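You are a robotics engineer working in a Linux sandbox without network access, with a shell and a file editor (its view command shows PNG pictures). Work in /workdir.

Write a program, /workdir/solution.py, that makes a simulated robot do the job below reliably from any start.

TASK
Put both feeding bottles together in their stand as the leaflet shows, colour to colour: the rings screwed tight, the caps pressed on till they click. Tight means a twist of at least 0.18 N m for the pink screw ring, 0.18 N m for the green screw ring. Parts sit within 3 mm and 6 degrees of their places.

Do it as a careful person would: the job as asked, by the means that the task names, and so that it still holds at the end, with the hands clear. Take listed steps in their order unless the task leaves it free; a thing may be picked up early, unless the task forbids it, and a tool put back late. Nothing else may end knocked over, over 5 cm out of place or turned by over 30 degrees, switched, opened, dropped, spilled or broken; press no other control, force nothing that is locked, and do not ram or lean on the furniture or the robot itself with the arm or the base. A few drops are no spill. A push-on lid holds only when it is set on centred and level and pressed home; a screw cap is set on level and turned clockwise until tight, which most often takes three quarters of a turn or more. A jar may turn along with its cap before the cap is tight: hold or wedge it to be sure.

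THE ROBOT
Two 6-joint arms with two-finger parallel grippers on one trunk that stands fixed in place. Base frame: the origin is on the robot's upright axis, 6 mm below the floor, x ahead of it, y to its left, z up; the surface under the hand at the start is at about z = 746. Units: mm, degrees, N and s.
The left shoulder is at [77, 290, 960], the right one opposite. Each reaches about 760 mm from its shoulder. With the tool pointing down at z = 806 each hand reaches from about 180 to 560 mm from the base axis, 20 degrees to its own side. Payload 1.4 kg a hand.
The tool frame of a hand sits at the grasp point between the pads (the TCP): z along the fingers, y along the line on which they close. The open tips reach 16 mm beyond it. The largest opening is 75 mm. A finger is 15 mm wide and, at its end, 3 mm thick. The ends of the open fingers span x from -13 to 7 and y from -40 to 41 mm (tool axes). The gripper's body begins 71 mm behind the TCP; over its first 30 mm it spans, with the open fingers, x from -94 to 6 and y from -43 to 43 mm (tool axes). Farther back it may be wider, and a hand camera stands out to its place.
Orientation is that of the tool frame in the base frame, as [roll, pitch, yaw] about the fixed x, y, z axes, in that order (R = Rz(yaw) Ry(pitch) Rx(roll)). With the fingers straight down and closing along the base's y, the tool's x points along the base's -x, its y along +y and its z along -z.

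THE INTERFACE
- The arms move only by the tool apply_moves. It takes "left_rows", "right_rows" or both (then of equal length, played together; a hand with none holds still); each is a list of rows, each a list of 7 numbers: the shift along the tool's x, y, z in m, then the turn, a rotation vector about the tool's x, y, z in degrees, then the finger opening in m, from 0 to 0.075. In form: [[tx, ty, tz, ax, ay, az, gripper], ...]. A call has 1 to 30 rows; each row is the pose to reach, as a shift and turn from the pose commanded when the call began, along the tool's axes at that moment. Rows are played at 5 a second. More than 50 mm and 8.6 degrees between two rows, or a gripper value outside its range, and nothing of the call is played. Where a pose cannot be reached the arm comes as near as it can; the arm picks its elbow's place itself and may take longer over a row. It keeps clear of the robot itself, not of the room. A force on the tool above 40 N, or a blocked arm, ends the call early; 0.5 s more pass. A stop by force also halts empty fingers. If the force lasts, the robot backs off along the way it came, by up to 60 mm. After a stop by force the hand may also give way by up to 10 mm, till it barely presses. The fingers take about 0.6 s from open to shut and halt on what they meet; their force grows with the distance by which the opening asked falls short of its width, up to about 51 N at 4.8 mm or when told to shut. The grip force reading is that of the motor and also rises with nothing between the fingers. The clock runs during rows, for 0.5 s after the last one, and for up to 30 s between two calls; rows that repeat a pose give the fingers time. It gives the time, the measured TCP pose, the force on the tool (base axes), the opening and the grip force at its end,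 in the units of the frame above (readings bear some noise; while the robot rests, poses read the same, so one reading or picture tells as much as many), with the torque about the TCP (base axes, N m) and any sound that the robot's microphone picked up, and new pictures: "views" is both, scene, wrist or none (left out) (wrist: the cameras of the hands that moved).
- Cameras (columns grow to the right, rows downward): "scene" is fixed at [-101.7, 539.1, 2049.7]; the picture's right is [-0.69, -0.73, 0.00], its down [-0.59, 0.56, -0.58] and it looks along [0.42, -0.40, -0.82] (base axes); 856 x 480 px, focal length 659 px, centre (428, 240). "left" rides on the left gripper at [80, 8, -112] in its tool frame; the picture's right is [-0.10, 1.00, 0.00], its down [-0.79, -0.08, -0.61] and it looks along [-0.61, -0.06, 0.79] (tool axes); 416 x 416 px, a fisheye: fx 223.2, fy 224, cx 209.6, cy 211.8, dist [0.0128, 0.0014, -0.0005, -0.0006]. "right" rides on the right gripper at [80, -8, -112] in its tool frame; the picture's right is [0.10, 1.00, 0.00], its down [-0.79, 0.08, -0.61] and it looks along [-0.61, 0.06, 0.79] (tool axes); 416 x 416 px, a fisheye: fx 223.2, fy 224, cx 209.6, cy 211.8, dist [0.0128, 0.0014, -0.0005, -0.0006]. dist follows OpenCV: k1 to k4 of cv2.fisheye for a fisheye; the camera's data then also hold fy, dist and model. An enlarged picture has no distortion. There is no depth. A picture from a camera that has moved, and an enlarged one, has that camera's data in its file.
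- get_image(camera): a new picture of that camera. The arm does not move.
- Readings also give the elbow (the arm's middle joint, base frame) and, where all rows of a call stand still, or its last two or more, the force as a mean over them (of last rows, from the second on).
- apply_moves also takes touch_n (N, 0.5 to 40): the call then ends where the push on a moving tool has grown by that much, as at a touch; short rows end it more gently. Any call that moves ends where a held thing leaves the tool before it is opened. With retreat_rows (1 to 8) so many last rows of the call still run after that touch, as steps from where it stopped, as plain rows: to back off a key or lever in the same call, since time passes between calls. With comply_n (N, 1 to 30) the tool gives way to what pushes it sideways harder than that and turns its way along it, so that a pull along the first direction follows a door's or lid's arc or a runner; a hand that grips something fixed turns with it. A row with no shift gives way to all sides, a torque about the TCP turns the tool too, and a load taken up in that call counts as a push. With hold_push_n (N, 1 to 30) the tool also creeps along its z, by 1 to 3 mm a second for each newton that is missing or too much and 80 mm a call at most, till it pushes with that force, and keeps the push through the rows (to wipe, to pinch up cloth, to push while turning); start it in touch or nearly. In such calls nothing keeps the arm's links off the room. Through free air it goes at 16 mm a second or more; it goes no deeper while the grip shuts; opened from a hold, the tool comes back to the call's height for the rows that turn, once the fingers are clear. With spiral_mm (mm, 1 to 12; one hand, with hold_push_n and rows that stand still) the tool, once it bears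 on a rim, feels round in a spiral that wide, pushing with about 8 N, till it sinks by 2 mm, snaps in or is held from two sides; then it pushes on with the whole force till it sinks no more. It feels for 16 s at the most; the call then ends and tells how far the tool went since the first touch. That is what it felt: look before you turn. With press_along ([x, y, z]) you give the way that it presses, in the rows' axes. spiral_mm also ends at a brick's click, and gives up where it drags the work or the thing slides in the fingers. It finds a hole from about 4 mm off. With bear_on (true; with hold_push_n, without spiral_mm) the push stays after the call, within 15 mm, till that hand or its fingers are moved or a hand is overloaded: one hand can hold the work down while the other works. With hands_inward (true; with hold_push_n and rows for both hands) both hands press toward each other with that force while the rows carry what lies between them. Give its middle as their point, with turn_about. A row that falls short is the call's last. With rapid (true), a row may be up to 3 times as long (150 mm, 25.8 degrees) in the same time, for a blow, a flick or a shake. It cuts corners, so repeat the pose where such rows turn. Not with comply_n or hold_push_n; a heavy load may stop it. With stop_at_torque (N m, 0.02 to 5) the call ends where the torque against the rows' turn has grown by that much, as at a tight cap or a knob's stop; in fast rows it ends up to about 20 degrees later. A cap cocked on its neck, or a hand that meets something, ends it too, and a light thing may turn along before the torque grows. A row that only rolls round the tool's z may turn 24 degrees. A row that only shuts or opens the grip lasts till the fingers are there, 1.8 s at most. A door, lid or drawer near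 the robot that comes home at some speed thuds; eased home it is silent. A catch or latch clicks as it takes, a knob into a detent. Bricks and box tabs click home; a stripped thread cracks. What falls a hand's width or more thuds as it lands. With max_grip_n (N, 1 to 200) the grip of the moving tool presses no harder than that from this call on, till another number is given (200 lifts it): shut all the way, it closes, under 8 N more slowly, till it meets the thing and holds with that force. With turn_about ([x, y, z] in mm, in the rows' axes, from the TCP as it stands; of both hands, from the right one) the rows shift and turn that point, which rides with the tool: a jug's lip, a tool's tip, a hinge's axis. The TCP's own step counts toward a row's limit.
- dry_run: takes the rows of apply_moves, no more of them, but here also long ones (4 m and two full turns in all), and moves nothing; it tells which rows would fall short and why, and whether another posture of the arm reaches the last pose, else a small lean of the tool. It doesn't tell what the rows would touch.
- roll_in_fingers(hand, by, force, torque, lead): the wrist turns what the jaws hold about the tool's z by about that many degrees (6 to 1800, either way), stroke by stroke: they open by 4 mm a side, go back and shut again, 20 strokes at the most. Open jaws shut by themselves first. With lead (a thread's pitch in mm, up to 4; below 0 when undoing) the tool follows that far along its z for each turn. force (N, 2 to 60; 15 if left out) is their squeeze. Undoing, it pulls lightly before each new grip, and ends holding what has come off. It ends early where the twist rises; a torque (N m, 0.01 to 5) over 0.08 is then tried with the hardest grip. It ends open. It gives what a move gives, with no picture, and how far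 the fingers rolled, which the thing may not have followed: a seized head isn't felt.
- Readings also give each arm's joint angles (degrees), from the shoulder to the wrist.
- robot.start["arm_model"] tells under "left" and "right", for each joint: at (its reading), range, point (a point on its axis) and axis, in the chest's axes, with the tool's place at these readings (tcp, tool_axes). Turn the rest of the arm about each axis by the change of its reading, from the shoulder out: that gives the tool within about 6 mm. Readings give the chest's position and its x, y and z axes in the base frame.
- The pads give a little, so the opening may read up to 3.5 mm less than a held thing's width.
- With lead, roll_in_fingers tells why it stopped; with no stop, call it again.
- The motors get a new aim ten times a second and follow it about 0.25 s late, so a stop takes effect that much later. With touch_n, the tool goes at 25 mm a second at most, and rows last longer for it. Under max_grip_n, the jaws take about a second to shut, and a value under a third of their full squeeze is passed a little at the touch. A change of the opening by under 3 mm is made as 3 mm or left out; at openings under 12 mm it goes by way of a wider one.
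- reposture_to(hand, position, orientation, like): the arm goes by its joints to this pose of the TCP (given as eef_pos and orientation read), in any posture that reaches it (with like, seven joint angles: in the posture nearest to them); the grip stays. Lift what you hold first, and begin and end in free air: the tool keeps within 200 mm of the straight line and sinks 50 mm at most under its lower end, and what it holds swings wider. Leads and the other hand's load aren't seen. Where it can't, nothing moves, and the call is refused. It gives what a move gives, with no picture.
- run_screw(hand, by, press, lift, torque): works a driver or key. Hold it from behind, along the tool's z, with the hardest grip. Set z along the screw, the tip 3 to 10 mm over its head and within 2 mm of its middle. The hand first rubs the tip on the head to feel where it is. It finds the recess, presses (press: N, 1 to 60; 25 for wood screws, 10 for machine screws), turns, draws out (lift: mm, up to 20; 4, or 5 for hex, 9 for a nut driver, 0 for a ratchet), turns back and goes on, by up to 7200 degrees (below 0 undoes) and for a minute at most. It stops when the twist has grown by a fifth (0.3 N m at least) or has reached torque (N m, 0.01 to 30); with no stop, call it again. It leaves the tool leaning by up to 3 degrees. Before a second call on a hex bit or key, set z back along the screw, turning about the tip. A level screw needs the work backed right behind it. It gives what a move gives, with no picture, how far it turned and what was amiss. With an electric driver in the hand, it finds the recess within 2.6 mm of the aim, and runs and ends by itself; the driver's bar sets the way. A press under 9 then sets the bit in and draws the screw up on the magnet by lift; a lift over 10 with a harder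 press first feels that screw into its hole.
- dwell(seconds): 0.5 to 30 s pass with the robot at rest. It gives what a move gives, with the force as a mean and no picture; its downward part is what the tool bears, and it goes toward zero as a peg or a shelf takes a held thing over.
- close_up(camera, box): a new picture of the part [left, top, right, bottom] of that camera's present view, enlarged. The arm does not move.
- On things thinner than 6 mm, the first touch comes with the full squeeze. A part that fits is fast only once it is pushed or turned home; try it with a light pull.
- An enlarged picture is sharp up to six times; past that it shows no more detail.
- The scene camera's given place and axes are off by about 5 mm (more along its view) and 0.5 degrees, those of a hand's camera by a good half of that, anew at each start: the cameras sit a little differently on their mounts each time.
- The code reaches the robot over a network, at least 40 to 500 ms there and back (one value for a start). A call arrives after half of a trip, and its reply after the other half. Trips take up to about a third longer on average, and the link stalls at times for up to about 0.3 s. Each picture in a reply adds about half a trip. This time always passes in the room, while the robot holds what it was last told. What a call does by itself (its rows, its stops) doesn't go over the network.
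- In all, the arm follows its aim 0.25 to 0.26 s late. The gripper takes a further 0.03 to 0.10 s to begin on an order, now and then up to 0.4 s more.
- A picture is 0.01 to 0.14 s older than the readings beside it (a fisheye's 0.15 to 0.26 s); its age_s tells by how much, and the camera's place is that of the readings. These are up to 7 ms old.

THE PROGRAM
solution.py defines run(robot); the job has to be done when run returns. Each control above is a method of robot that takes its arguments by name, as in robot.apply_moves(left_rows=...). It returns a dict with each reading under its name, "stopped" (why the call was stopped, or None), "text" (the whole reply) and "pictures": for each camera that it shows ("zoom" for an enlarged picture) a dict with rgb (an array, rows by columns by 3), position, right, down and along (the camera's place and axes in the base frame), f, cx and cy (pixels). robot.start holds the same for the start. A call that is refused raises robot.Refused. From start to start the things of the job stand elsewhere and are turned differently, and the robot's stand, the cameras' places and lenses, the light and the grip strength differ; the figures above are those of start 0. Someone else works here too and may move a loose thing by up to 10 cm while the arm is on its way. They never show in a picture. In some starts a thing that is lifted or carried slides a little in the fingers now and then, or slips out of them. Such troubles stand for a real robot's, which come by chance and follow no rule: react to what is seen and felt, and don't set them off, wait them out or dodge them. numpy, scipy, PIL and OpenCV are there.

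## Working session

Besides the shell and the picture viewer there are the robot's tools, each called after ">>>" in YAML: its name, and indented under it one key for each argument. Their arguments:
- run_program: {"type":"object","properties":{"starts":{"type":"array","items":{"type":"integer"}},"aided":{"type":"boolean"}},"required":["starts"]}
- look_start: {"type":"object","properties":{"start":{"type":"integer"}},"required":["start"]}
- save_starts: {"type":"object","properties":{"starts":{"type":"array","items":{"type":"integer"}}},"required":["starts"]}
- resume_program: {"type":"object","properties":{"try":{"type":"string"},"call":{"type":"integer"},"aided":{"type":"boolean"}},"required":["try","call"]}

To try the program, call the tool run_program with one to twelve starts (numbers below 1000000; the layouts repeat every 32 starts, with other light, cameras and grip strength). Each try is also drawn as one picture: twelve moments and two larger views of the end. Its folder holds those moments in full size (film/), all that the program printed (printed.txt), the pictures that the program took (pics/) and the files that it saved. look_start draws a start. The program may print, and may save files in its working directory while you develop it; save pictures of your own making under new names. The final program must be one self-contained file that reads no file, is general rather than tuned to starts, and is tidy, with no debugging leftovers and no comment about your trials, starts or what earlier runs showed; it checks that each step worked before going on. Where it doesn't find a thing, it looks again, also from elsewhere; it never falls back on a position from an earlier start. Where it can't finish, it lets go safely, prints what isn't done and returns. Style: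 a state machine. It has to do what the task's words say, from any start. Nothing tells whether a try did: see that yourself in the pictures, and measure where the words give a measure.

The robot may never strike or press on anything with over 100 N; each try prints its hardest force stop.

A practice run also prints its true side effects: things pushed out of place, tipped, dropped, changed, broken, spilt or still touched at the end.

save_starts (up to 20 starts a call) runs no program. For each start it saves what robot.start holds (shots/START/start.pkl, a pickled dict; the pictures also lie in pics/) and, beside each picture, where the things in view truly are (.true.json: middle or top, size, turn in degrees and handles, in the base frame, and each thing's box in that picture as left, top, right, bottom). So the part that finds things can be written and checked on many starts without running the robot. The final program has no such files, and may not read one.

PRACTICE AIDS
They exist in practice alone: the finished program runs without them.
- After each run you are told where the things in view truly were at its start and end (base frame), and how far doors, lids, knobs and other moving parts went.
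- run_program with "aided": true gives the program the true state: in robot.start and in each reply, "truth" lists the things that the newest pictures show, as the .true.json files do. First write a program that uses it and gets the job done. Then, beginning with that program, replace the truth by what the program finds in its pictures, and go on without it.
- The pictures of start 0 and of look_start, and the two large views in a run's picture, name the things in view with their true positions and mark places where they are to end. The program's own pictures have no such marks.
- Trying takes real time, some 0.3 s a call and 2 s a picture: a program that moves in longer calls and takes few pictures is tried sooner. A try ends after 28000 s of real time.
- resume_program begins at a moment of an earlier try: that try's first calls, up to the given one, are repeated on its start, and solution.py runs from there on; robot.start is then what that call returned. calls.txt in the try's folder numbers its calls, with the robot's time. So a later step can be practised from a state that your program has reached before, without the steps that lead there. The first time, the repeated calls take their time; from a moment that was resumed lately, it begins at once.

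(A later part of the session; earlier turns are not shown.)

>>> run_program:
  starts: [1072,1073,1074,1075,1076,1077,1078,1079,1080,1083,1084,1085]

```text
start 1072: the program ran to its end; ended at 919 s after 506 calls; force stops 0; side effects: none; picture: runs/061_start1072/film.png
truly, at the start (base frame, mm): beech bottle stand middle [450.0, -28.0, 755.0], turned -134.0 degrees; pink feeding bottle middle [485.0, -319.0, 800.0], turned 43.0 degrees; blue vent tube middle [497.0, 361.0, 750.0], turned -16.0 degrees; amber teat middle [570.0, -415.0, 757.0], turned -15.0 degrees; green feeding bottle middle [506.0, 174.0, 800.0], turned -179.0 degrees; blue vent tube middle [639.0, -143.0, 750.0], turned -80.0 degrees; amber teat middle [476.0, 245.0, 757.0], turned 81.0 degrees; pink screw ring middle [691.0, 144.0, 749.0], turned -176.0 degrees; pink teat cap middle [366.0, -334.0, 762.0], turned -162.0 degrees; green screw ring middle [363.0, -213.0, 749.0], turned -50.0 degrees; green teat cap middle [600.0, -268.0, 762.0], turned -146.0 degrees; white draining block middle [626.0, 235.0, 755.0], turned -95.0 degrees
truly, at the end (base frame, mm): beech bottle stand middle [449.0, -27.0, 755.0], turned -133.0 degrees; pink feeding bottle middle [484.0, 12.0, 808.0], turned -157.0 degrees; blue vent tube middle [413.0, -64.0, 829.0], turned -36.0 degrees; green feeding bottle middle [412.0, -65.0, 808.0], turned 138.0 degrees; blue vent tube middle [484.0, 12.0, 829.0], turned -113.0 degrees; pink screw ring middle [484.0, 12.0, 871.0], turned 171.0 degrees; pink teat cap middle [484.0, 12.0, 901.0], turned -77.0 degrees; green screw ring middle [412.0, -65.0, 871.0], turned -177.0 degrees; green teat cap middle [412.0, -65.0, 901.0],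 turned -109.0 degrees
Both bottles are put together in their stand.

start 1073: the program ran to its end; ended at 1093 s after 550 calls; force stops 0; side effects: none; picture: runs/061_start1073/film.png
truly, at the start (base frame, mm): beech bottle stand middle [440.0, 94.0, 754.0], turned 15.0 degrees; pink feeding bottle middle [431.0, -45.0, 799.0], turned -162.0 degrees; blue vent tube middle [469.0, 410.0, 748.0], turned 56.0 degrees; amber teat middle [638.0, -267.0, 756.0], turned 144.0 degrees; green feeding bottle middle [416.0, 202.0, 799.0], turned 158.0 degrees; blue vent tube middle [264.0, 231.0, 748.0], turned 99.0 degrees; amber teat middle [197.0, 133.0, 756.0], turned -49.0 degrees; pink screw ring middle [300.0, 326.0, 747.0], turned -38.0 degrees; pink teat cap middle [409.0, -295.0, 761.0], turned -30.0 degrees; green screw ring middle [291.0, 63.0, 747.0], turned 14.0 degrees; green teat cap middle [557.0, -123.0, 761.0], turned -85.0 degrees; white draining block middle [381.0, 386.0, 754.0], turned -75.0 degrees; leaflet middle [690.0, 37.0, 868.0], turned -77.0 degrees
truly, at the end (base frame, mm): beech bottle stand middle [438.0, 95.0, 754.0], turned 14.0 degrees; pink feeding bottle middle [389.0, 83.0, 807.0], turned 69.0 degrees; blue vent tube middle [388.0, 83.0, 828.0], turned 81.0 degrees; green feeding bottle middle [488.0, 108.0, 807.0], turned -8.0 degrees; blue vent tube middle [488.0, 107.0, 828.0], turned -108.0 degrees; pink screw ring middle [389.0, 83.0, 869.0], turned -51.0 degrees; pink teat cap middle [389.0, 83.0, 899.0], turned 83.0 degrees; green screw ring middle [488.0, 108.0, 869.0], turned 112.0 degrees; green teat cap middle [488.0, 108.0, 899.0], turned -71.0 degrees; white draining block middle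 [381.0, 386.0, 754.0], turned -75.0 degrees
carry: there is no free way for the left arm
carry: there is no free way for the left arm
Both bottles are put together in their stand.

start 1074: the program ran to its end; ended at 1012 s after 515 calls; force stops 0; side effects: none; picture: runs/061_start1074/film.png
truly, at the start (base frame, mm): beech bottle stand middle [426.0, -56.0, 750.0], turned 44.0 degrees; pink feeding bottle middle [515.0, -336.0, 795.0], turned 34.0 degrees; blue vent tube middle [280.0, 226.0, 744.0], turned 8.0 degrees; amber teat middle [358.0, -229.0, 752.0], turned 102.0 degrees; green feeding bottle middle [448.0, 103.0, 795.0], turned -92.0 degrees; blue vent tube middle [381.0, 299.0, 744.0], turned 113.0 degrees; amber teat middle [253.0, -16.0, 752.0], turned -31.0 degrees; pink screw ring middle [417.0, 185.0, 744.0], turned 37.0 degrees; pink teat cap middle [389.0, -348.0, 757.0], turned -106.0 degrees; green screw ring middle [410.0, -429.0, 744.0], turned 147.0 degrees; green teat cap middle [541.0, -220.0, 757.0], turned 85.0 degrees; white draining block middle [506.0, 230.0, 750.0], turned -89.0 degrees; leaflet middle [690.0, 52.0, 865.0], turned -101.0 degrees
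truly, at the end (base frame, mm): beech bottle stand middle [424.0, -57.0, 750.0], turned 44.0 degrees; pink feeding bottle middle [386.0, -93.0, 803.0], turned -41.0 degrees; blue vent tube middle [461.0, -23.0, 824.0], turned -27.0 degrees; amber teat middle [461.0, -23.0, 892.0], turned 127.0 degrees; green feeding bottle middle [461.0, -22.0, 803.0], turned -142.0 degrees; blue vent tube middle [385.0, -94.0, 824.0], turned -47.0 degrees; amber teat middle [385.0, -93.0, 892.0], turned 179.0 degrees; pink screw ring middle [386.0, -93.0, 866.0], turned 125.0 degrees; pink teat cap middle [386.0, -93.0, 895.0], turned -2.0 degrees; green screw ring middle [461.0, -22.0, 866.0], turned -96.0 degrees; green teat cap middle [461.0, -22.0, 895.0], turned 69.0 degrees; white draining block middle [506.0, 230.0, 750.0], turned -89.0 degrees
lower: the amber teat has tipped in the fingers
Both bottles are put together in their stand.

start 1075: the program ran to its end; ended at 1087 s after 596 calls; force stops 0; side effects: none; picture: runs/061_start1075/film.png
truly, at the start (base frame, mm): beech bottle stand middle [548.0, -111.0, 761.0], turned 114.0 degrees; pink feeding bottle middle [629.0, 123.0, 806.0], turned -160.0 degrees; blue vent tube middle [639.0, 332.0, 756.0], turned -99.0 degrees; amber teat middle [519.0, -319.0, 763.0], turned 129.0 degrees; green feeding bottle middle [439.0, 39.0, 806.0], turned 8.0 degrees; blue vent tube middle [427.0, 196.0, 755.0], turned 177.0 degrees; amber teat middle [343.0, 148.0, 763.0], turned 96.0 degrees; pink screw ring middle [406.0, 333.0, 755.0], turned 121.0 degrees; pink teat cap middle [532.0, -426.0, 768.0], turned 72.0 degrees; green screw ring middle [407.0, -326.0, 755.0], turned -179.0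 degrees; green teat cap middle [664.0, -326.0, 768.0], turned -120.0 degrees; white draining block middle [510.0, 309.0, 761.0], turned -82.0 degrees
truly, at the end (base frame, mm): beech bottle stand middle [548.0, -111.0, 761.0], turned 113.0 degrees; pink feeding bottle middle [568.0, -158.0, 814.0], turned 68.0 degrees; blue vent tube middle [569.0, -158.0, 835.0], turned 10.0 degrees; amber teat middle [569.0, -158.0, 903.0], turned 46.0 degrees; green feeding bottle middle [528.0, -62.0, 814.0], turned -156.0 degrees; blue vent tube middle [528.0, -62.0, 835.0], turned -67.0 degrees; amber teat middle [528.0, -62.0, 903.0], turned -88.0 degrees; pink screw ring middle [568.0, -158.0, 877.0], turned 80.0 degrees; pink teat cap middle [568.0, -158.0, 907.0], turned 75.0 degrees; green screw ring middle [528.0, -62.0, 877.0], turned -179.0 degrees; green teat cap middle [528.0, -62.0, 907.0], turned -108.0 degrees; white draining block middle [510.0, 309.0, 761.0], turned -82.0 degrees
Both bottles are put together in their stand.

start 1076: the program ran to its end; ended at 1047 s after 547 calls; force stops 0; side effects: none; picture: runs/061_start1076/film.png
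truly, at the start (base frame, mm): beech bottle stand middle [433.0, -161.0, 750.0], turned -15.0 degrees; pink feeding bottle middle [513.0, -490.0, 795.0], turned -156.0 degrees; blue vent tube middle [523.0, 5.0, 744.0], turned 53.0 degrees; amber teat middle [631.0, -194.0, 752.0], turned 13.0 degrees; green feeding bottle middle [449.0, 222.0, 795.0], turned 125.0 degrees; blue vent tube middle [692.0, 267.0, 744.0], turned 57.0 degrees; amber teat middle [403.0, 147.0, 752.0], turned -4.0 degrees; pink screw ring middle [489.0, 93.0, 744.0], turned 43.0 degrees; pink teat cap middle [548.0, -306.0, 757.0], turned -144.0 degrees; green screw ring middle [353.0, -290.0, 744.0], turned -147.0 degrees; green teat cap middle [611.0, -107.0, 757.0], turned -75.0 degrees; white draining block middle [593.0, 201.0, 750.0], turned -93.0 degrees
truly, at the end (base frame, mm): beech bottle stand middle [433.0, -161.0, 750.0], turned -15.0 degrees; pink feeding bottle middle [382.0, -149.0, 803.0], turned 134.0 degrees; blue vent tube middle [381.0, -148.0, 824.0], turned -93.0 degrees; amber teat middle [483.0, -175.0, 892.0], turned -175.0 degrees; green feeding bottle middle [483.0, -174.0, 803.0], turned -29.0 degrees; blue vent tube middle [484.0, -175.0, 824.0], turned 3.0 degrees; amber teat middle [381.0, -148.0, 892.0], turned -178.0 degrees; pink screw ring middle [382.0, -149.0, 866.0], turned 114.0 degrees; pink teat cap middle [382.0, -149.0, 895.0], turned -110.0 degrees; green screw ring middle [483.0, -174.0, 866.0], turned 172.0 degrees; green teat cap middle [483.0, -174.0, 895.0], turned -40.0 degrees
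Both bottles are put together in their stand.

start 1077: the program ran to its end; ended at 774 s after 293 calls; force stops 0; side effects: none; picture: runs/061_start1077/film.png
truly, at the start (base frame, mm): beech bottle stand middle [362.0, 121.0, 752.0], turned -81.0 degrees; pink feeding bottle middle [271.0, -34.0, 797.0], turned -79.0 degrees; blue vent tube middle [499.0, 465.0, 746.0], turned 53.0 degrees; amber teat middle [172.0, 118.0, 754.0], turned -90.0 degrees; green feeding bottle middle [489.0, 46.0, 797.0], turned 23.0 degrees; blue vent tube middle [386.0, 328.0, 746.0], turned 16.0 degrees; amber teat middle [343.0, 593.0, 754.0], turned 153.0 degrees; pink screw ring middle [259.0, 330.0, 746.0], turned 134.0 degrees; pink teat cap middle [492.0, -42.0, 759.0], turned -72.0 degrees; green screw ring middle [228.0, 158.0, 746.0], turned 105.0 degrees; green teat cap middle [587.0, -98.0, 759.0], turned -84.0 degrees; white draining block middle [341.0, 436.0, 752.0], turned -75.0 degrees; leaflet middle [654.0, 192.0, 866.0], turned -79.0 degrees
truly, at the end (base frame, mm): beech bottle stand middle [362.0, 121.0, 752.0], turned -81.0 degrees; pink feeding bottle middle [353.0, 172.0, 805.0], turned -40.0 degrees; blue vent tube middle [371.0, 69.0, 826.0], turned 120.0 degrees; amber teat middle [172.0, 118.0, 754.0], turned -90.0 degrees; green feeding bottle middle [370.0, 69.0, 805.0], turned 52.0 degrees; blue vent tube middle [352.0, 171.0, 826.0], turned 21.0 degrees; amber teat middle [370.0, 70.0, 894.0], turned 108.0 degrees; pink screw ring middle [259.0, 330.0, 746.0], turned 134.0 degrees; pink teat cap middle [492.0, -42.0, 759.0], turned -72.0 degrees; green screw ring middle [228.0, 158.0, 746.0], turned 105.0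 degrees; green teat cap middle [587.0, -98.0, 759.0], turned -84.0 degrees; white draining block middle [341.0, 437.0, 752.0], turned -75.0 degrees
carry: there is no free way for the left arm
lift: stopped in row 7 (right hand): the held thing left the tool; the commanded pose is now the measured one
choose: no way was found to handle a teat
choose: no way was found to handle a teat
choose: no way was found to handle a teat
choose: no way was found to handle a teat
choose: no way was found to handle a teat
choose: no way was found to handle a teat
choose: no way was found to handle a teat
choose: no way was found to handle a teat
choose: no way was found to handle a teat
choose: no way was found to handle a teat
choose: no way was found to handle a teat
choose: no way was found to handle a teat
choose: no way was found to handle a teat
Not done: the teat step of the pink bottle, the ring step of the pink bottle, the ring step of the green bottle, the cap step of the pink bottle, the cap step of the green bottle

start 1078: the program ran to its end; ended at 994 s after 540 calls; force stops 0; side effects: none; picture: runs/061_start1078/film.png
truly, at the start (base frame, mm): beech bottle stand middle [507.0, -104.0, 752.0], turned -19.0 degrees; pink feeding bottle middle [645.0, -319.0, 797.0], turned -110.0 degrees; blue vent tube middle [456.0, 166.0, 746.0], turned -136.0 degrees; amber teat middle [747.0, -340.0, 754.0], turned -127.0 degrees; green feeding bottle middle [466.0, 287.0, 797.0], turned 29.0 degrees; blue vent tube middle [708.0, 202.0, 746.0], turned 85.0 degrees; amber teat middle [422.0, 51.0, 754.0], turned -27.0 degrees; pink screw ring middle [508.0, 59.0, 745.0], turned -145.0 degrees; pink teat cap middle [543.0, -313.0, 759.0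], turned 79.0 degrees; green screw ring middle [343.0, -423.0, 745.0], turned -150.0 degrees; green teat cap middle [668.0, 11.0, 759.0], turned 119.0 degrees; white draining block middle [611.0, 241.0, 752.0], turned -96.0 degrees
truly, at the end (base frame, mm): beech bottle stand middle [505.0, -105.0, 752.0], turned -19.0 degrees; pink feeding bottle middle [456.0, -88.0, 805.0], turned -152.0 degrees; blue vent tube middle [456.0, -88.0, 826.0], turned 3.0 degrees; amber teat middle [554.0, -121.0, 893.0], turned 136.0 degrees; green feeding bottle middle [554.0, -121.0, 805.0], turned -83.0 degrees; blue vent tube middle [554.0, -121.0, 826.0], turned 6.0 degrees; pink screw ring middle [456.0, -88.0, 867.0], turned -49.0 degrees; pink teat cap middle [455.0, -88.0, 897.0], turned 111.0 degrees; green screw ring middle [554.0, -121.0, 867.0], turned 11.0 degrees; green teat cap middle [554.0, -121.0, 897.0], turned 99.0 degrees
Both bottles are put together in their stand.

start 1079: the program ran to its end; ended at 1142 s after 553 calls; force stops 0; side effects: none; picture: runs/061_start1079/film.png
truly, at the start (base frame, mm): beech bottle stand middle [516.0, -57.0, 757.0], turned 7.0 degrees; pink feeding bottle middle [498.0, -311.0, 802.0], turned 163.0 degrees; blue vent tube middle [331.0, 12.0, 751.0], turned -122.0 degrees; amber teat middle [494.0, -399.0, 759.0], turned -164.0 degrees; green feeding bottle middle [627.0, -185.0, 802.0], turned 171.0 degrees; blue vent tube middle [339.0, 160.0, 751.0], turned 162.0 degrees; amber teat middle [571.0, 161.0, 759.0], turned 54.0 degrees; pink screw ring middle [370.0, -89.0, 751.0], turned -167.0 degrees; pink teat cap middle [405.0, -240.0, 764.0], turned 49.0 degrees; green screw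 ring middle [312.0, -253.0, 751.0], turned -93.0 degrees; green teat cap middle [483.0, -206.0, 764.0], turned -81.0 degrees; white draining block middle [435.0, 233.0, 757.0], turned -77.0 degrees
truly, at the end (base frame, mm): beech bottle stand middle [515.0, -57.0, 757.0], turned 7.0 degrees; pink feeding bottle middle [463.0, -65.0, 810.0], turned 61.0 degrees; blue vent tube middle [565.0, -51.0, 831.0], turned 86.0 degrees; amber teat middle [462.0, -65.0, 899.0], turned 64.0 degrees; green feeding bottle middle [566.0, -51.0, 810.0], turned 109.0 degrees; blue vent tube middle [462.0, -65.0, 831.0], turned -82.0 degrees; amber teat middle [566.0, -51.0, 899.0], turned -18.0 degrees; pink screw ring middle [463.0, -65.0, 873.0], turned -84.0 degrees; pink teat cap middle [463.0, -65.0, 902.0], turned 106.0 degrees; green screw ring middle [566.0, -51.0, 873.0], turned 59.0 degrees; green teat cap middle [566.0, -51.0, 902.0], turned -114.0 degrees; clear dome cover middle [257.0, 828.0, 788.0], turned -77.0 degrees; white draining block middle [435.0, 233.0, 757.0], turned -77.0 degrees
Both bottles are put together in their stand.

start 1080: the program ran to its end; ended at 982 s after 547 calls; force stops 0; side effects: none; picture: runs/061_start1080/film.png
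truly, at the start (base frame, mm): beech bottle stand middle [461.0, -201.0, 754.0], turned -22.0 degrees; pink feeding bottle middle [430.0, -428.0, 799.0], turned 112.0 degrees; blue vent tube middle [463.0, 27.0, 749.0], turned -69.0 degrees; amber teat middle [297.0, -224.0, 756.0], turned -90.0 degrees; green feeding bottle middle [376.0, -72.0, 799.0], turned 71.0 degrees; blue vent tube middle [560.0, -33.0, 749.0], turned -37.0 degrees; amber teat middle [503.0, 304.0, 756.0], turned 131.0 degrees; pink screw ring middle [727.0, 202.0, 748.0], turned 168.0 degrees; pink teat cap middle [657.0, -482.0, 761.0], turned -36.0 degrees; green screw ring middle [521.0, -334.0, 748.0], turned 46.0 degrees; green teat cap middle [283.0, -379.0, 761.0], turned -71.0 degrees; white draining block middle [617.0, 203.0, 754.0], turned -101.0 degrees
truly, at the end (base frame, mm): beech bottle stand middle [459.0, -201.0, 754.0], turned -23.0 degrees; pink feeding bottle middle [411.0, -180.0, 807.0], turned 3.0 degrees; blue vent tube middle [411.0, -180.0, 828.0], turned -156.0 degrees; amber teat middle [411.0, -181.0, 896.0], turned 48.0 degrees; green feeding bottle middle [507.0, -222.0, 807.0], turned -67.0 degrees; blue vent tube middle [507.0, -221.0, 828.0], turned 114.0 degrees; amber teat middle [507.0, -222.0, 896.0], turned 22.0 degrees; pink screw ring middle [411.0, -180.0, 870.0], turned 169.0 degrees; pink teat cap middle [411.0, -180.0, 900.0], turned -39.0 degrees; green screw ring middle [507.0, -222.0, 870.0], turned 96.0 degrees; green teat cap middle [507.0, -222.0, 900.0], turned 37.0 degrees
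Both bottles are put together in their stand.

start 1083: the program ran to its end; ended at 1110 s after 588 calls; force stops 0; side effects: none; picture: runs/061_start1083/film.png
truly, at the start (base frame, mm): beech bottle stand middle [289.0, 72.0, 749.0], turned -67.0 degrees; pink feeding bottle middle [433.0, -77.0, 794.0], turned 44.0 degrees; blue vent tube middle [528.0, 122.0, 744.0], turned 139.0 degrees; amber teat middle [447.0, 35.0, 751.0], turned -166.0 degrees; green feeding bottle middle [532.0, -107.0, 794.0], turned 175.0 degrees; blue vent tube middle [344.0, 401.0, 743.0], turned -69.0 degrees; amber teat middle [624.0, 395.0, 751.0], turned 139.0 degrees; pink screw ring middle [430.0, 214.0, 743.0], turned 76.0 degrees; pink teat cap middle [668.0, -317.0, 756.0], turned -149.0 degrees; green screw ring middle [491.0, -273.0, 743.0], turned -23.0 degrees; green teat cap middle [409.0, -207.0, 756.0], turned 174.0 degrees; white draining block middle [452.0, 352.0, 749.0], turned -78.0 degrees; leaflet middle [732.0, 83.0, 864.0], turned -76.0 degrees
truly, at the end (base frame, mm): beech bottle stand middle [288.0, 71.0, 749.0], turned -68.0 degrees; pink feeding bottle middle [268.0, 119.0, 802.0], turned -9.0 degrees; blue vent tube middle [268.0, 119.0, 823.0], turned -99.0 degrees; green feeding bottle middle [306.0, 22.0, 802.0], turned 146.0 degrees; blue vent tube middle [307.0, 23.0, 823.0], turned -123.0 degrees; pink screw ring middle [268.0, 119.0, 865.0], turned -176.0 degrees; pink teat cap middle [268.0, 119.0, 894.0], turned -77.0 degrees; green screw ring middle [306.0, 22.0, 865.0], turned 62.0 degrees; green teat cap middle [306.0, 22.0, 894.0], turned 165.0 degrees; white draining block middle [452.0, 352.0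, 749.0], turned -78.0 degrees
lower: the amber teat has tipped in the fingers
lower: the amber teat has tipped in the fingers
press: the right arm fell short
Both bottles are put together in their stand.

start 1084: the program ran to its end; ended at 989 s after 532 calls; force stops 0; side effects: none; picture: runs/061_start1084/film.png
truly, at the start (base frame, mm): beech bottle stand middle [435.0, -40.0, 749.0], turned 7.0 degrees; pink feeding bottle middle [610.0, -446.0, 794.0], turned 12.0 degrees; blue vent tube middle [249.0, 214.0, 744.0], turned -164.0 degrees; amber teat middle [282.0, -74.0, 751.0], turned 127.0 degrees; green feeding bottle middle [631.0, 244.0, 794.0], turned 150.0 degrees; blue vent tube middle [498.0, 113.0, 744.0], turned 10.0 degrees; amber teat middle [396.0, 86.0, 751.0], turned 60.0 degrees; pink screw ring middle [366.0, 351.0, 743.0], turned 120.0 degrees; pink teat cap middle [315.0, -286.0, 756.0], turned 147.0 degrees; green screw ring middle [284.0, -407.0, 743.0], turned 156.0 degrees; green teat cap middle [564.0, -216.0, 756.0], turned -90.0 degrees; white draining block middle [493.0, 249.0, 749.0], turned -93.0 degrees
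truly, at the end (base frame, mm): beech bottle stand middle [435.0, -40.0, 749.0], turned 7.0 degrees; pink feeding bottle middle [383.0, -46.0, 802.0], turned -57.0 degrees; blue vent tube middle [485.0, -34.0, 823.0], turned -55.0 degrees; green feeding bottle middle [486.0, -34.0, 802.0], turned 35.0 degrees; blue vent tube middle [382.0, -46.0, 823.0], turned -33.0 degrees; amber teat middle [383.0, -47.0, 891.0], turned -17.0 degrees; pink screw ring middle [383.0, -46.0, 865.0], turned 107.0 degrees; pink teat cap middle [383.0, -46.0, 895.0], turned -104.0 degrees; green screw ring middle [486.0, -34.0, 865.0], turned -128.0 degrees; green teat cap middle [486.0, -34.0, 895.0], turned -53.0 degrees; white draining block middle [493.0, 249.0, 749.0], turned -93.0 degrees
Both bottles are put together in their stand.

start 1085: the program ran to its end; ended at 1011 s after 539 calls; force stops 0; side effects: none; picture: runs/061_start1085/film.png
truly, at the start (base frame, mm): beech bottle stand middle [461.0, 22.0, 761.0], turned -81.0 degrees; pink feeding bottle middle [535.0, -139.0, 806.0], turned -118.0 degrees; blue vent tube middle [342.0, 338.0, 755.0], turned 164.0 degrees; amber teat middle [375.0, -86.0, 763.0], turned -81.0 degrees; green feeding bottle middle [553.0, 95.0, 806.0], turned -126.0 degrees; blue vent tube middle [428.0, 532.0, 755.0], turned 129.0 degrees; amber teat middle [506.0, 282.0, 763.0], turned 81.0 degrees; pink screw ring middle [242.0, 336.0, 754.0], turned -32.0 degrees; pink teat cap middle [443.0, -150.0, 768.0], turned -9.0 degrees; green screw ring middle [347.0, 31.0, 754.0], turned -112.0 degrees; green teat cap middle [719.0, -203.0, 768.0], turned 1.0 degrees; white draining block middle [477.0,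 409.0, 761.0], turned -79.0 degrees; leaflet middle [712.0, 101.0, 875.0], turned -80.0 degrees
truly, at the end (base frame, mm): beech bottle stand middle [458.0, 22.0, 761.0], turned -82.0 degrees; pink feeding bottle middle [451.0, 74.0, 814.0], turned 74.0 degrees; blue vent tube middle [465.0, -29.0, 835.0], turned 20.0 degrees; green feeding bottle middle [465.0, -29.0, 814.0], turned 154.0 degrees; blue vent tube middle [450.0, 74.0, 835.0], turned -42.0 degrees; pink screw ring middle [451.0, 74.0, 876.0], turned -96.0 degrees; pink teat cap middle [451.0, 74.0, 906.0], turned -36.0 degrees; green screw ring middle [465.0, -29.0, 876.0], turned 33.0 degrees; green teat cap middle [465.0, -29.0, 906.0], turned 56.0 degrees; white draining block middle [477.0, 409.0, 761.0], turned -79.0 degrees
Both bottles are put together in their stand.
```

View /workdir/runs/061_start1077/film.png

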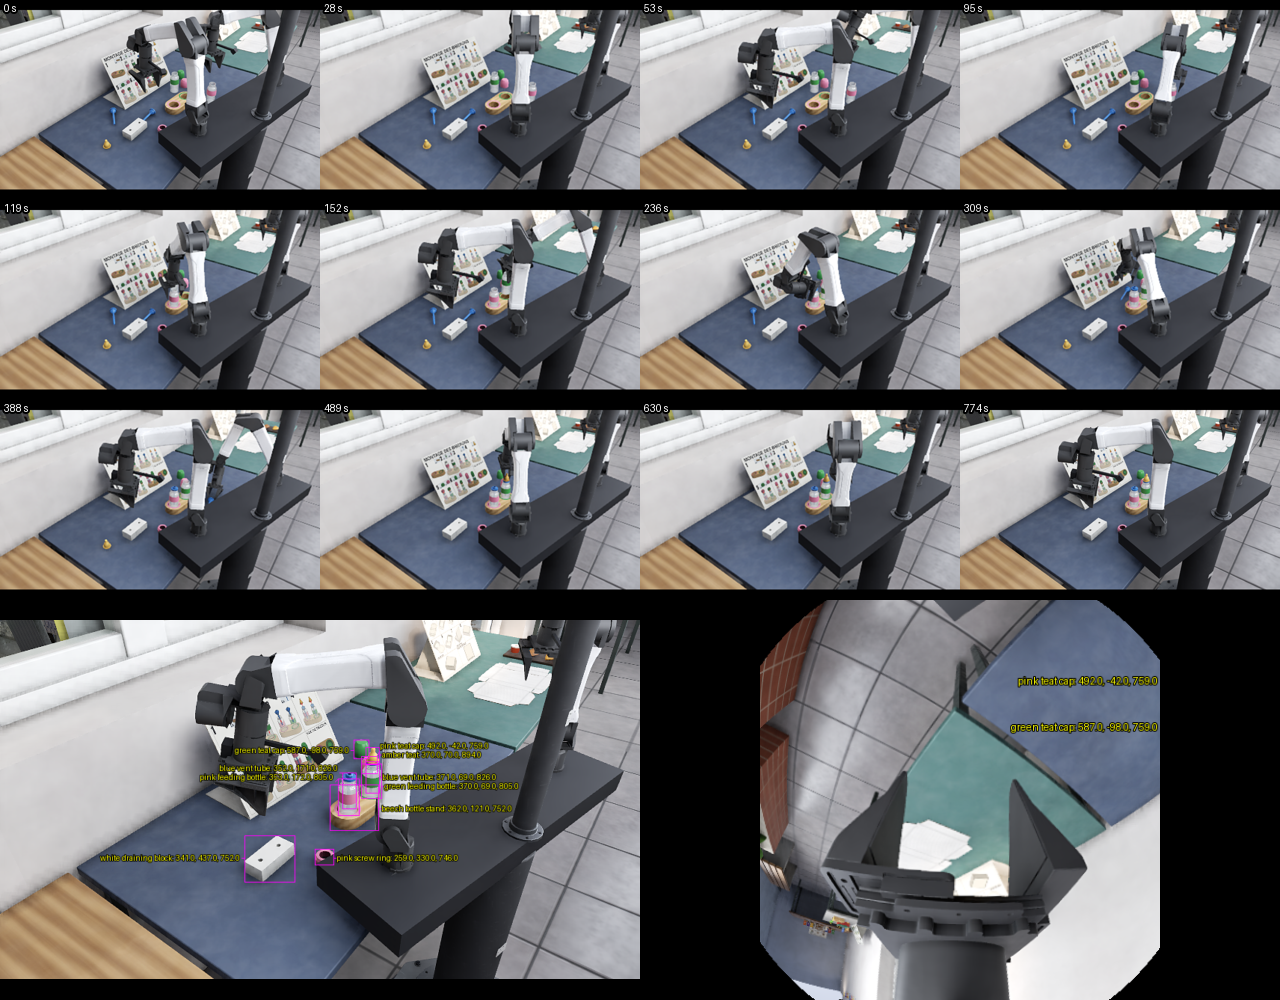

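```bash
cd /workdir && ls src dev tools && wc -l src/* && cat dev/build.sh dev/final.sh && grep -nE "^class |^def |^    def " solution.py | awk -F'[ (]' '{printf "%s ", $0; print ""}' | sed 's/(.*//' | tr '\n' ';' | sed 's/    def /./g' | cut -c1-9000
```

```text
dev:
build.sh
final.sh
final_053.py
final_056.py
final_059.py
final_060.py
hooks.py
resume.txt
src_056
x_drop.py
x_fall.py
x_roll.py
x_roll2.py
x_stop.py
x_teat.py

src:
10_geometry.py
20_shapes.py
30_vision.py
40_kinematics.py
50_arm.py
55_parts.py
60_world.py
70_eyes.py
80_planner.py
90_job.py

tools:
__pycache__
ba0.py
ba1.py
ba2.py
ba3.py
bias.py
calls.py
campose.py
colstat.py
dplot.py
ed.py
ends.py
fing.py
flip.py
jan.py
k0.py
lay.py
layouts.py
layplot.py
lead.py
lead2.py
lead3.py
lead4.py
lead5.py
lg.sh
lib.py
lowstat.py
mont.py
mv.py
near.py
near2.py
near3.py
neg.py
pics.py
plan0.py
planall.sh
plot.py
pr.sh
probe.py
prof2.py
proffit.py
replay.py
replay1021.py
rolllog.sh
rollmap.py
rollwhy.py
sh.sh
show.py
st.py
teat3.py
teatstat.py
teatstat2.py
tight.py
trace.py
variants.py
   128 src/10_geometry.py
   226 src/20_shapes.py
   269 src/30_vision.py
   169 src/40_kinematics.py
   185 src/50_arm.py
    34 src/55_parts.py
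   270 src/60_world.py
   321 src/70_eyes.py
   351 src/80_planner.py
   465 src/90_job.py
  2418 total
cd /workdir; cat src/*.py dev/hooks.py $2 > solution.py; python3 -m py_compile solution.py; [ -n "$1" ] && echo "$1" > dev/resume.txt; true
cd /workdir; cat src/*.py | grep -v '# DEBUG$' > solution.py; python3 -m py_compile solution.py; wc solution.py
27:def unit;31:def turn;36:def turn_of;41:def pose;48:def spin;54:def shift;58:def raised;62:def inverse;66:def apply;72:def about;78:def nudged;83:def step_between;88:def alike;94:def lever;101:def doubt_of;106:def surprise_of;111:def angle_between;115:def swing;120:def heading;124:def circle;135:class Outline: ;142:.part;146:.joined;152:class Lathe: ;156:.__init__;171:.distance;178:.radius_at;183:.skin;188:.outline;241:class Squashed: ;244:.__init__;248:.outline;253:class Convex: ;257:.__init__;265:.distance;268:.border;274:.outline;284:class LeafletShape;288:.__init__;292:.border;297:class StandShape;303:.__init__;307:.outline;315:def box;339:def bearing_of;344:def end_for_end;349:def resting;370:def colour_tables;387:def tints_of;392:def commonest_tint;398:def sample;404:class Picture: ;407:.__init__;416:._cells;420:.colour;426:._bend;431:.project;439:.rays;445:.on_level;450:.scale;455:.shows;462:.cover;478:class Fit: ;493:.good;497:.likely;502:.merit;506:def trace;516:def best_slide;529:def find_edges;555:def edge_slopes;562:def fit_shape;570:.visible_edges;657:def link_frames;664:def tool_frame;668:def joint_angles;684:def jacobian;691:def joint_torques;696:def weight_torques;704:def hand_balls;709:class ArmModel: ;717:.__init__;729:.first_doubt;736:._true;745:.nudge;752:.camera;757:.camera_slopes;763:.angles_for;766:.readings_for;770:.leeway;775:.balls;784:.own_gap;793:class Trouble;797:class Arm;808:.__init__;816:.read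;830:.play;851:.get_in_step;862:.lag;867:.follow;877:.travel;886:.line;895:.settle;919:.relax;926:.shut;931:.holds;935:.take;944:.open;949:.back_out;956:class Body: ;959:.__init__;964:.call;979:class Part: ;1016:class Thing: ;1028:.__str__;1032:.shape;1036:.part;1040:.middle;1044:.family;1048:.slopes;1053:.comes_next_on;1056:.seat_on;1060:.sits_on;1066:.move;1071:.nudge;1075:.mount;1081:.become;1088:class Table: ;1091:.nudge;1095:class Belief: ;1098:.__init__;1105:._spread_out;1111:.doubt_about;1116:.loosen;1123:.restart;1130:.correct;1141:class World: ;1148:.__init__;1157:.other;1160:.lost;1164:.places_for;1170:.stands;1174:.in_a_bottle;1178:.note_seated;1183:.open_steps;1192:.floor;1198:.lay;1208:.put;1218:.stir;1223:.solids;1228:.room;1232:.gaps;1262:.hidden;1282:class View;1285:.__init__;1291:.eye;1295:._slopes;1298:.slopes_at;1302:.refresh;1306:class Eyes: ;1310:.__init__;1316:._view;1325:.wide;1334:.close;1346:.look_at;1354:.fit;1370:.measure;1377:._trust;1386:.learn;1392:.confirm;1404:.review;1418:._fit_about;1432:.find_at;1441:.find_in_hand;1469:.search;1487:._find_again;1496:._free;1504:._blobs;1522:._lay_over;1536:._fit_new;1552:._identify;1585:._find_leaflet;1608:def grips_at;1616:def runs_of;1622:def for_strokes;1629:class Move: ;1640:class Planner: ;1650:.__init__;1656:.note_table;1665:.strain;1684:._options;1694:._grips;1707:.rests;1722:._takes;1742:.transfer;1766:._shoves;1777:._shoving;1795:._rolling;1825:.rescue;1843:.regrip;1852:.placing;1865:.stroke;1875:.meeting;1896:.lookout;1906:.way_up;1911:.route;1919:._path;1958:class State;1981:class Job: ;1996:.__init__;2006:.run;2015:.step;2027:.posture;2031:.go;2035:.park;2038:.go_over;2052:.look_toward;2060:.goal;2065:.tool_over_goal;2070:.settle_load;2075:.load_height;2078:.check_thing;2085:.check_load;2090:.looks_entered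;2100:.clicked;2103:.is_down;2108:.survey;2119:.choose;2149:.search;2164:.drag;2175:.pick;2199:.lift;2215:.carry;2241:.set_down;2247:.align;2260:.lower;2279:.screw;2289:.clamp;2310:.tighten;2334:.press;2347:.release;2356:.check;2371:.recover;2389:.inspect;2395:.finish;2415:def run;
```

```bash
cd /workdir && cat src/80_planner.py
```

```text
# ---------------------------------------------------------------- planning

RISE, CLEAR = 60, 45
SPIN_STEP = 10
SPINS = spin(Z, np.arange(0, 360, SPIN_STEP))


def grips_at(height, angles):
    """Tool poses in a part's frame: the pads on its axis at that height, the fingers at these angles to the axis."""
    return shift(height * Z) @ spin(Y, 180 - np.asarray(angles)) @ shift(-PAD)


FOOT_GRIP = grips_at(16, 90) @ shift(19 * Z)


def runs_of(good):
    """For each spin, how far the tool can go on clockwise through good ones."""
    later = np.stack([np.roll(good, count, axis=-1) for count in range(len(SPINS))])
    return SPIN_STEP * (np.cumprod(later, axis=0).sum(axis=0) - 1)


def for_strokes(costs):
    """The costs of spins as the beginnings of screwing strokes."""
    runs = runs_of(costs < costs.min(axis=-1, keepdims=True) + 5)
    return np.where(runs > 0, 0.8 * costs.min(axis=-1, keepdims=True) + 0.2 * costs + 600 / np.maximum(runs, 1), np.inf)


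@dataclass
class Move:
    """An arm takes a thing with a grip (the tool's pose in its frame), for a support or for a rest on the table."""
    cost: float
    arm: Arm
    thing: Thing
    grip: np.ndarray
    support: Thing = None
    rest: np.ndarray = None
    drags: np.ndarray = None  # how the shut hand goes on from its grip, where it only rolls or shoves the thing


class Planner:
    """Chooses grips, places and ways that the arms can reach with room to spare."""
    LIMIT_MARGINS = np.array([3, 3, 4, 4, 4, 4])
    LIMIT_SCALES = np.array([8, 8, 12, 8, 8, 8])
    LEAST_GAP, TRAVEL_GAP = 3, 28
    REGRIP_COST = 5
    TIPPED = 104  # the tilt from which a thing that stood on its head falls on its side
    FARTHEST = 680  # how far ahead a thing may be shoved
    SIGHT_LINE = np.linspace((76, 0, -92), (58, 0, -40), 3)

    def __init__(self, world):
        self.world = world
        self.random = np.random.default_rng(0)
        self.spots = np.zeros((0, 3))
        self.daring = 0

    def note_table(self):
        """The table surely reaches between the things on it. The nearest of them may be close to its edge."""
        seen = [thing.pose[:2, 3] for thing in self.world.things
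                if thing.state == LOOSE and thing is not self.world.leaflet]
        if len(seen) > 2 and not len(self.spots):
            sides = np.vstack([ConvexHull(seen).equations, (-1, 0, np.min(seen, axis=0)[0] + 50)])
            grid = np.mgrid[150:800:20, -700:700:20, 1:2].reshape(3, -1).T
            self.spots = grid[(grid @ sides.T).max(axis=1) < 0] * [1, 1, 0]

    def strain(self, arm, tools, opening, away, ignored=(), laden=False, least=LEAST_GAP):
        """The cost of coming straight to each tool pose from that far away; infinite where it can't be done."""
        costs = np.full(tools.shape[:-2], np.inf)
        usable = tools[..., 2, 2] < 0.3
        tools, away = tools[usable], np.broadcast_to(away, usable.shape + (3,))[usable]
        angles = arm.angles_for(shift(np.array([0, 0.25, 0.6, 1])[:, None, None] * away) @ tools)
        leeway = arm.leeway(angles).min(axis=0) - self.LIMIT_MARGINS
        reached = leeway.min(axis=1) > 0
        usable[usable] = reached
        if reached.any():
            gaps = self.world.gaps(arm, angles[:, reached].reshape(-1, 6), opening, ignored, laden)
            gaps = gaps.reshape(len(angles), reached.sum(), -1).min(axis=0) - least
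            tilts = np.degrees(np.arccos(np.minimum(-tools[reached, 2, 2], 1)))
            sight = self.world.room(apply(tools[reached], self.SIGHT_LINE), ignored).min(axis=1)
            total = (4 * np.exp(-leeway[reached] / self.LIMIT_SCALES).sum(axis=1) + 8 * np.exp(-gaps / 4).sum(axis=1)
                     + 3 * np.exp(-np.maximum(sight, 0) / 8) + ((tilts - 15) / 35) ** 2)
            costs[usable] = np.where(gaps.min(axis=1) > 0, total, np.inf)
        return costs

    def _options(self, thing, frame, grips, away, ignored):
        """For each arm, grip and spin about its axis, the cost of handling a thing at a pose."""
        tools = frame @ SPINS @ grips[:, None]
        uneven = tools[..., 2, 1] ** 2 / (0.01 if abs(frame[2, 2]) < 0.5 else 0.1)
        costs = np.full((len(self.world.arms), *uneven.shape), np.inf)
        for cost, arm in zip(costs, self.world.arms):
            cost[uneven < 15] = self.strain(arm, tools[uneven < 15], thing.part.opening, away,
                                            [*ignored, *self.world.arms])
        return costs + uneven

    def _grips(self, thing):
        """The ways to hold a thing in which nothing but the pads touches it, and their costs."""
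        grips, costs = [], []
        for rank, height in enumerate(thing.part.holds):
            tools = grips_at(height, np.arange(-175, 180, 10) if thing.pose[2, 2] < 0.9 else np.arange(-40, 75, 5))
            balls = hand_balls(1, 2 * thing.shape.radius_at(height))
            gaps = np.min([member.shape.distance(apply(inverse(member.pose) @ thing.pose @ tools, balls[:, :3]))
                           - balls[:, 3] for member in thing.family], axis=0)
            free = (gaps[:, :ON_FINGERS].min(axis=1) > -2.5) & (gaps[:, ON_FINGERS:].min(axis=1) > 4)
            end_on = norm(apply(tools, CAMERA_BALLS[:1, :3])[:, 0, :2], axis=1) < 55
            grips, costs = [*grips, *tools[free]], [*costs, *(3 * rank + 8 * end_on[free])]
        return np.array(grips), np.array(costs)

    def rests(self, thing, as_it_is=False):
        """Some free poses on the table for a thing, in which it keeps still or else just keeps its tilt."""
        tilts = [tilt for tilt in thing.shape.rests if tilt < 180]
        if as_it_is:
            tilts = [angle_between(thing.pose[:3, 2], Z)]
        elif abs(thing.pose[2, 2]) > 0.9:
            tilts = tilts[:1] if thing.pose[2, 2] > 0 else [self.TIPPED]
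        if not len(self.spots):
            return np.zeros((0, 4, 4))
        spots = self.random.choice(self.spots, 1500) + self.world.table.height * Z
        poses = np.array([resting(thing.shape, tilt, 0) for tilt in tilts])
        frames = shift(spots) @ spin(Z, self.random.uniform(0, 360, len(spots))) @ self.random.choice(poses, len(spots))
        room = self.world.room(apply(frames, thing.shape.skin), thing.family).min(axis=1)
        return frames[room > 26][:40 if tilts == [0] else 150]

    def _takes(self, thing, grips):
        """For each arm and grip, the best tool pose in the thing's frame for taking it where it is, and its cost.

        Where that is hard, more spins are tried, and a thin stem is taken askew: the fingers turn it as they shut.
        """
        pads = shift(apply(grips, PAD[None])[:, 0])
        thin = np.array([thing.shape.radius_at(height) < 8 for height in pads[:, 2, 3]])
        best = np.full((len(self.world.arms), len(grips)), np.inf)
        takes, phase, skews = np.broadcast_to(grips, best.shape + (4, 4)), 0, np.zeros(len(grips))
        for _ in range(30):
            varied = spin(Z, phase) @ pads @ spin(X, skews) @ np.linalg.inv(pads) @ grips
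            costs = (self._options(thing, thing.pose, varied, self.way_up(thing), self.world.foreseen)
                     + (skews[:, None] / 25) ** 2)
            takes = np.where((costs.min(axis=2) < best)[..., None, None], SPINS[costs.argmin(axis=2)] @ varied, takes)
            best = np.minimum(best, costs.min(axis=2))
            if best.min() < 6:
                break
            phase, skews = self.random.uniform(0, SPIN_STEP), thin * self.random.uniform(-55, 55)
        return takes, best + self.daring * self.random.random(best.shape)

    def transfer(self, thing, support, direct=True):
        """The first move on the cheapest way of a thing to its support, which may lead by rests on the table."""
        grips, grip_costs = self._grips(thing)
        takes, start = self._takes(thing, grips)
        if np.isinf(start).all():
            means = [self._shoving, self._rolling] if abs(thing.pose[2, 2]) < 0.5 else [self._shoving]
            return min((plan(thing, arm) for plan in means for arm in self.world.arms), key=lambda move: move.cost)
        end = self._options(thing, thing.seat_on(support), grips, max(RISE, thing.part.hover) * Z, thing.family)
        end = (for_strokes(end) if thing.kind == "ring" else end).min(axis=2) + grip_costs
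        end[:, apply(grips, PAD[None])[:, 0, 2] < thing.part.guide] = np.inf
        onward, rests = end[None], []
        if not direct or (start + end).min() > start.min() + end.min() + self.REGRIP_COST:
            rests = self.rests(thing)
            stops = np.reshape([self._options(thing, rest, grips, RISE * Z, thing.family).min(axis=2)
                                for rest in rests], (-1, *end.shape))
            for _ in range(3):
                values = (stops + onward.min(axis=0)).min(axis=(1, 2), keepdims=True) + self.REGRIP_COST
                onward = np.concatenate([end[None], stops + grip_costs + values])
        totals = start + onward
        totals[0] += 0 if direct else np.inf
        stop, arm, grip = np.unravel_index(np.argmin(totals), totals.shape)
        place = (None, rests[stop - 1]) if stop else (support, None)
        return Move(totals.min(), self.world.arms[arm], thing, takes[arm, grip], *place)

    def _shoves(self, thing):
        """Level shifts that give a thing more room and leave it within reach, and their costs."""
        shoves = self.random.uniform(30, 70, (120, 1)) * spin(Z, np.arange(0, 360, 3))[:, :3, 0]
        passed = apply(thing.pose, thing.shape.skin) + np.linspace(0, shoves, 6)[:, :, None]
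        room, ends = self.world.room(passed, thing.family).min(axis=2), (thing.middle + shoves) * [1, 1, 0]
        useful = ((room.min(axis=0) > room[0] - 1) & (np.minimum(room[-1], 60) > room[0] + 5)
                  & (ends[:, 0] < self.FARTHEST))
        costs = (40 * np.exp(-room[-1] / 30) + 30 * np.exp((ends[:, 0] - self.FARTHEST) / 100)
                 + cdist(ends, self.spots).min(axis=1) / 10)
        return shoves[useful], costs[useful]

    def _shoving(self, thing, arm):
        """The move in which the tips of the shut fingers push a thing out of a tight spot."""
        (shoves, costs), skin, count = self._shoves(thing), apply(thing.pose, thing.shape.skin), 8000
        if not len(shoves):
            return Move(np.inf, arm, thing, None)
        chosen = self.random.integers(len(shoves), size=count)
        ways = unit(shoves[chosen])
        run_ups = ways * (((thing.middle - skin) @ ways.T).max(axis=0)[:, None] + 14)
        swings, tilts, rolls = self.random.uniform((0, 5, 0), (360, 65, 360), (count, 3)).T
        tools = (shift(np.r_[thing.middle[:2], skin[:, 2].min() + 9] - run_ups)
                 @ spin(Z, swings) @ spin(Y, 180 - tilts) @ spin(Z, rolls) @ shift(-FINGERTIP * Z))
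        drags, ignored = run_ups + shoves[chosen], [*self.world.arms, *self.world.foreseen]
        costs = (costs[chosen] + self.strain(arm, tools, 0, self.way_up(thing), ignored)
                 + self.strain(arm, tools, 0, drags, [thing, *ignored])
                 + self.strain(arm, shift(drags) @ tools, 0, self.way_up(thing), [thing, *ignored]))
        best = np.argmin(costs)
        return Move(costs[best], arm, thing, inverse(thing.pose) @ tools[best], drags=drags[[best]])

    def _rolling(self, thing, arm):
        """The move that lays the flat of the shut fingers on a lying thing and rolls its head toward the arm."""
        def on_flat(across, back):
            return np.c_[across, sides * (5 - back / 4), FINGERTIP - back]

        def is_flat(across, back, margin):
            return (margin - back < across) & (across < 4 - margin) & (back > 4 + margin)

        height, axis, count = thing.part.holds[0], thing.pose[:3, 2] * [1, 1, 0], 24000
        top = apply(thing.pose, height * Z) + thing.shape.radius_at(height) * Z
        outward = top - arm.shoulder[:3, 3]
        way = unit(-np.cross(axis, Z) * np.sign(np.cross(axis, Z) @ outward) - 0.2 * axis)
        tilts, swings, across, back, lengths = self.random.uniform((62, -45, -45, 4, 6), (74, 45, 4, 45, 35),
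                                                                   (count, 5)).T
        sides = self.random.choice((1, -1), count)
        frames = shift(top) @ spin(Z, heading(outward) + swings) @ spin(Y, 180 - tilts) @ spin(Z, 90 * sides)
        slides = lengths[:, None] * (way @ frames[:, :3, :3])
        first, last = (across, back), (across - slides[:, 0], back + slides[:, 2])
        tools = frames @ shift(-on_flat(*first))
        drags = (frames @ shift(-on_flat(*last)) - tools)[:, :3, 3] + np.outer(lengths, way)
        tools, drags, lengths = (values[is_flat(*first, 0) & is_flat(*last, 6)] for values in (tools, drags, lengths))
        run_offs = self.random.choice((20, 6), len(lengths))
        drags = np.array([drags, drags + np.outer(run_offs, way) + 14 * Z])
        ignored = [thing, *self.world.arms, *self.world.foreseen]
        costs = (600 / lengths + (20 - run_offs) * 2
                 + sum(self.strain(arm, tools, 0, away, ignored) for away in (RISE * Z, *drags)))
        costs += 100 * (self.world.room(apply(thing.pose, thing.shape.skin) + 20 * way, ignored).min() < 0)
        best = np.argmin(costs)
        return Move(costs[best], arm, thing, inverse(thing.pose) @ tools[best], drags=drags[:, best])

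    def rescue(self):
        """A move that brings a part out from where the bottles in their stand would shut it off, if there is one."""
        world = self.world
        bottles = [Thing(bottle.kind, bottle.colour, bottle.seat_on(world.stand)) for bottle in world.bottles]
        world.foreseen = bottles + [Thing("teat", "amber", raised(bottle.pose, PARTS["teat"].seat))
                                    for bottle in bottles]
        moves = []
        for thing in world.parts[len(bottles):]:
            if thing.state == LOOSE and not moves:
                grips = self._grips(thing)[0]
                now, later = (self._options(thing, thing.pose, grips, self.way_up(thing), ignored).min()
                              for ignored in (world.foreseen, world.bottles))
                if later >= now + self.REGRIP_COST:
                    move = self.transfer(thing, bottles[thing.colour == "green"], direct=False)
                    moves = [move] if move.cost < np.inf else []
        world.foreseen = []
        return moves

    def regrip(self, rider, to_screw):
        """The move that takes hold of a part on its bottle."""
        grips, grip_costs = self._grips(rider)
        costs = self._options(rider, rider.pose, grips, self.way_up(rider), ())
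        costs = ((for_strokes(costs) if to_screw else costs)
                 + (grip_costs + self.daring * self.random.random(costs.shape[:2]))[..., None])
        arm, grip, turned = np.unravel_index(np.argmin(costs), costs.shape)
        return Move(costs.min(), self.world.arms[arm], rider, SPINS[turned] @ grips[grip], rider.carrier)

    def placing(self, arm, frames, final):
        """Which of some poses is best for the load of an arm, and the best spin about its axis there."""
        thing, grips, index = arm.load, inverse(arm.hold)[None], self.world.arms.index(arm)
        rise = max(RISE, thing.part.hover) if final else RISE
        costs = np.reshape([self._options(thing, frame, grips, rise * Z, thing.family)[index]
                            for frame in frames], (-1, len(SPINS)))
        if np.isinf(costs).all():
            raise Trouble(f"the {thing} cannot be put down as it is held")
        if final and thing.kind == "ring":
            costs = np.minimum(for_strokes(costs), costs + 99)
        choice, turned = np.unravel_index(np.argmin(costs), costs.shape)
        return frames[choice], SPINS[turned]

    def stroke(self, arm, frame, step):
        """Sets of joint angles that turn the tool clockwise about the axis of a frame, as far as it goes well."""
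        def turned(angles):
            return frame @ spin(Z, -angles) @ inverse(frame) @ arm.tool

        costs = self.strain(arm, turned(np.arange(10, 250, 5)), arm.opening, CLEAR * Z,
                            [*arm.load.family, *self.world.arms])
        reach = 5 + 5 * np.cumprod(costs < costs.min() + 7).sum()
        return arm.angles_for(turned(np.arange(0, reach + 1, step)))

    def meeting(self, arm):
        """A pose for the bottle that an arm holds by its ring, and a grip on its foot for the other arm."""
        holder, count, level = self.world.other(arm), 200, self.world.table.height
        ignored = [*arm.load.family, *self.world.arms]
        frames = (shift(self.random.uniform((300, -220, level + 50), (580, 220, level + 220), (count, 3)))
                  @ spin(X, self.random.uniform(-35, 35, count))
                  @ spin(Y, self.random.uniform(-25, 25, count)))[:, None] @ SPINS
        tools, clamps = frames @ inverse(arm.hold), frames @ FOOT_GRIP
        turning = self.strain(arm, tools, arm.opening, 0, ignored, laden=True, least=self.TRAVEL_GAP)
        holding = self.strain(holder, clamps, WIDE_OPEN, -RISE * clamps[..., :3, 2], ignored, least=self.TRAVEL_GAP)
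        starts = for_strokes(turning)
        totals = starts.min(axis=1) + holding.min(axis=1) + (frames[:, 0, 2, 3] - level) / 150
        for i in np.argsort(totals)[:np.isfinite(totals).sum()]:
            start, side = np.argmin(starts[i]), np.argmin(holding[i])
            centres, radii = arm.balls(arm.angles_for(tools[i, np.isfinite(turning[i])]), arm.opening)
            others, sizes = holder.balls(holder.angles_for(clamps[i, side]), WIDE_OPEN)
            gaps = (norm(centres[:, :, None] - others, axis=3) - sizes).min(axis=(0, 2)) - radii
            if gaps[:ON_FINGERS].min() > 8 and gaps[ON_FINGERS:].min() > 24:
                return frames[i, start], inverse(frames[i, start]) @ clamps[i, side]
        raise Trouble("there is no room for the hands to meet")

    def lookout(self, arm, mount, point):
        """Joint angles, different each time, at which the camera of an arm sees a point beyond the fingers."""
        angles = self.random.uniform((-80, -15, -45, -80, -40, -100), (80, 60, 30, -12, 40, 100), (400, 6))
        angles = angles[self.world.gaps(arm, angles, WIDE_OPEN).min(axis=1) > self.TRAVEL_GAP]
        tools = arm.base @ tool_frame(angles)
        cameras = tools @ mount
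        sights = point - cameras[:, :3, 3]
        scores = (unit(sights) * (cameras @ spin(X, 20))[:, :3, 2]).sum(axis=1) - abs(norm(sights, axis=1) - 300) / 1000
        return angles[np.argmax(scores - 9 * (tools[:, 2, 3] < self.world.table.height + 190))]

    def way_up(self, thing):
        """The straight lift that frees a thing; close to the robot's shelf it slants away from that."""
        height = max(RISE, thing.part.hover) if thing.middle[2] > self.world.table.height + 66 else RISE
        return np.array([np.clip(215 - thing.middle[0], 0, 60), 0, height])

    def route(self, arm, goal):
        """Sets of joint angles by way of which an arm gets to a goal with room to spare."""
        for share in (1, 0.8, 0.6, 0.4):
            path = self._path(arm, goal, share * self.TRAVEL_GAP)
            if path is not None:
                return path
        raise Trouble(f"there is no free way for the {arm.name} arm")

    def _path(self, arm, goal, gap):
        """The shortest way by random postures that keeps a gap from everything, or None."""
        ends = np.array([arm.angles, goal])

        def room(angles):
            return self.world.gaps(arm, angles, max(arm.opening, arm.gap), laden=bool(arm.load)).min(axis=1)

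        def roomy(angles):
            wanted = (at_ends - 3 + 0.12 * cdist(angles * arm.SWEEP, ends * arm.SWEEP)).min(axis=1)
            return room(angles) > np.minimum(wanted, gap)

        at_ends = room(ends)
        shares = np.clip(self.random.uniform(-0.5, 1.5, (300, 1)), 0, 1)
        nodes = (ends[0] + shares * (ends[1] - ends[0])
                 + self.random.normal(size=(300, 6)) * self.random.uniform(1, 6, (300, 1)) ** 2)
        nodes = np.vstack([ends, nodes[roomy(nodes) & (arm.leeway(nodes) > self.LIMIT_MARGINS).all(axis=1)]])
        lengths, clear = cdist(nodes * arm.SWEEP, nodes * arm.SWEEP) + 40, set()
        for _ in range(600):
            before, path = dijkstra(lengths, indices=0, return_predecessors=True)[1], [1]
            while path[0] > 0:
                path.insert(0, before[path[0]])
            if path[0] < 0:
                break
            for leg in sorted(set(itertools.pairwise(path)) - clear):
                if roomy(np.linspace(nodes[leg[0]], nodes[leg[1]], int(lengths[leg] / 14))).all():
                    clear.add(leg)
                else:
                    lengths[leg] = np.inf
            if clear.issuperset(itertools.pairwise(path)):
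                return nodes[path[1:]]
        return None
```

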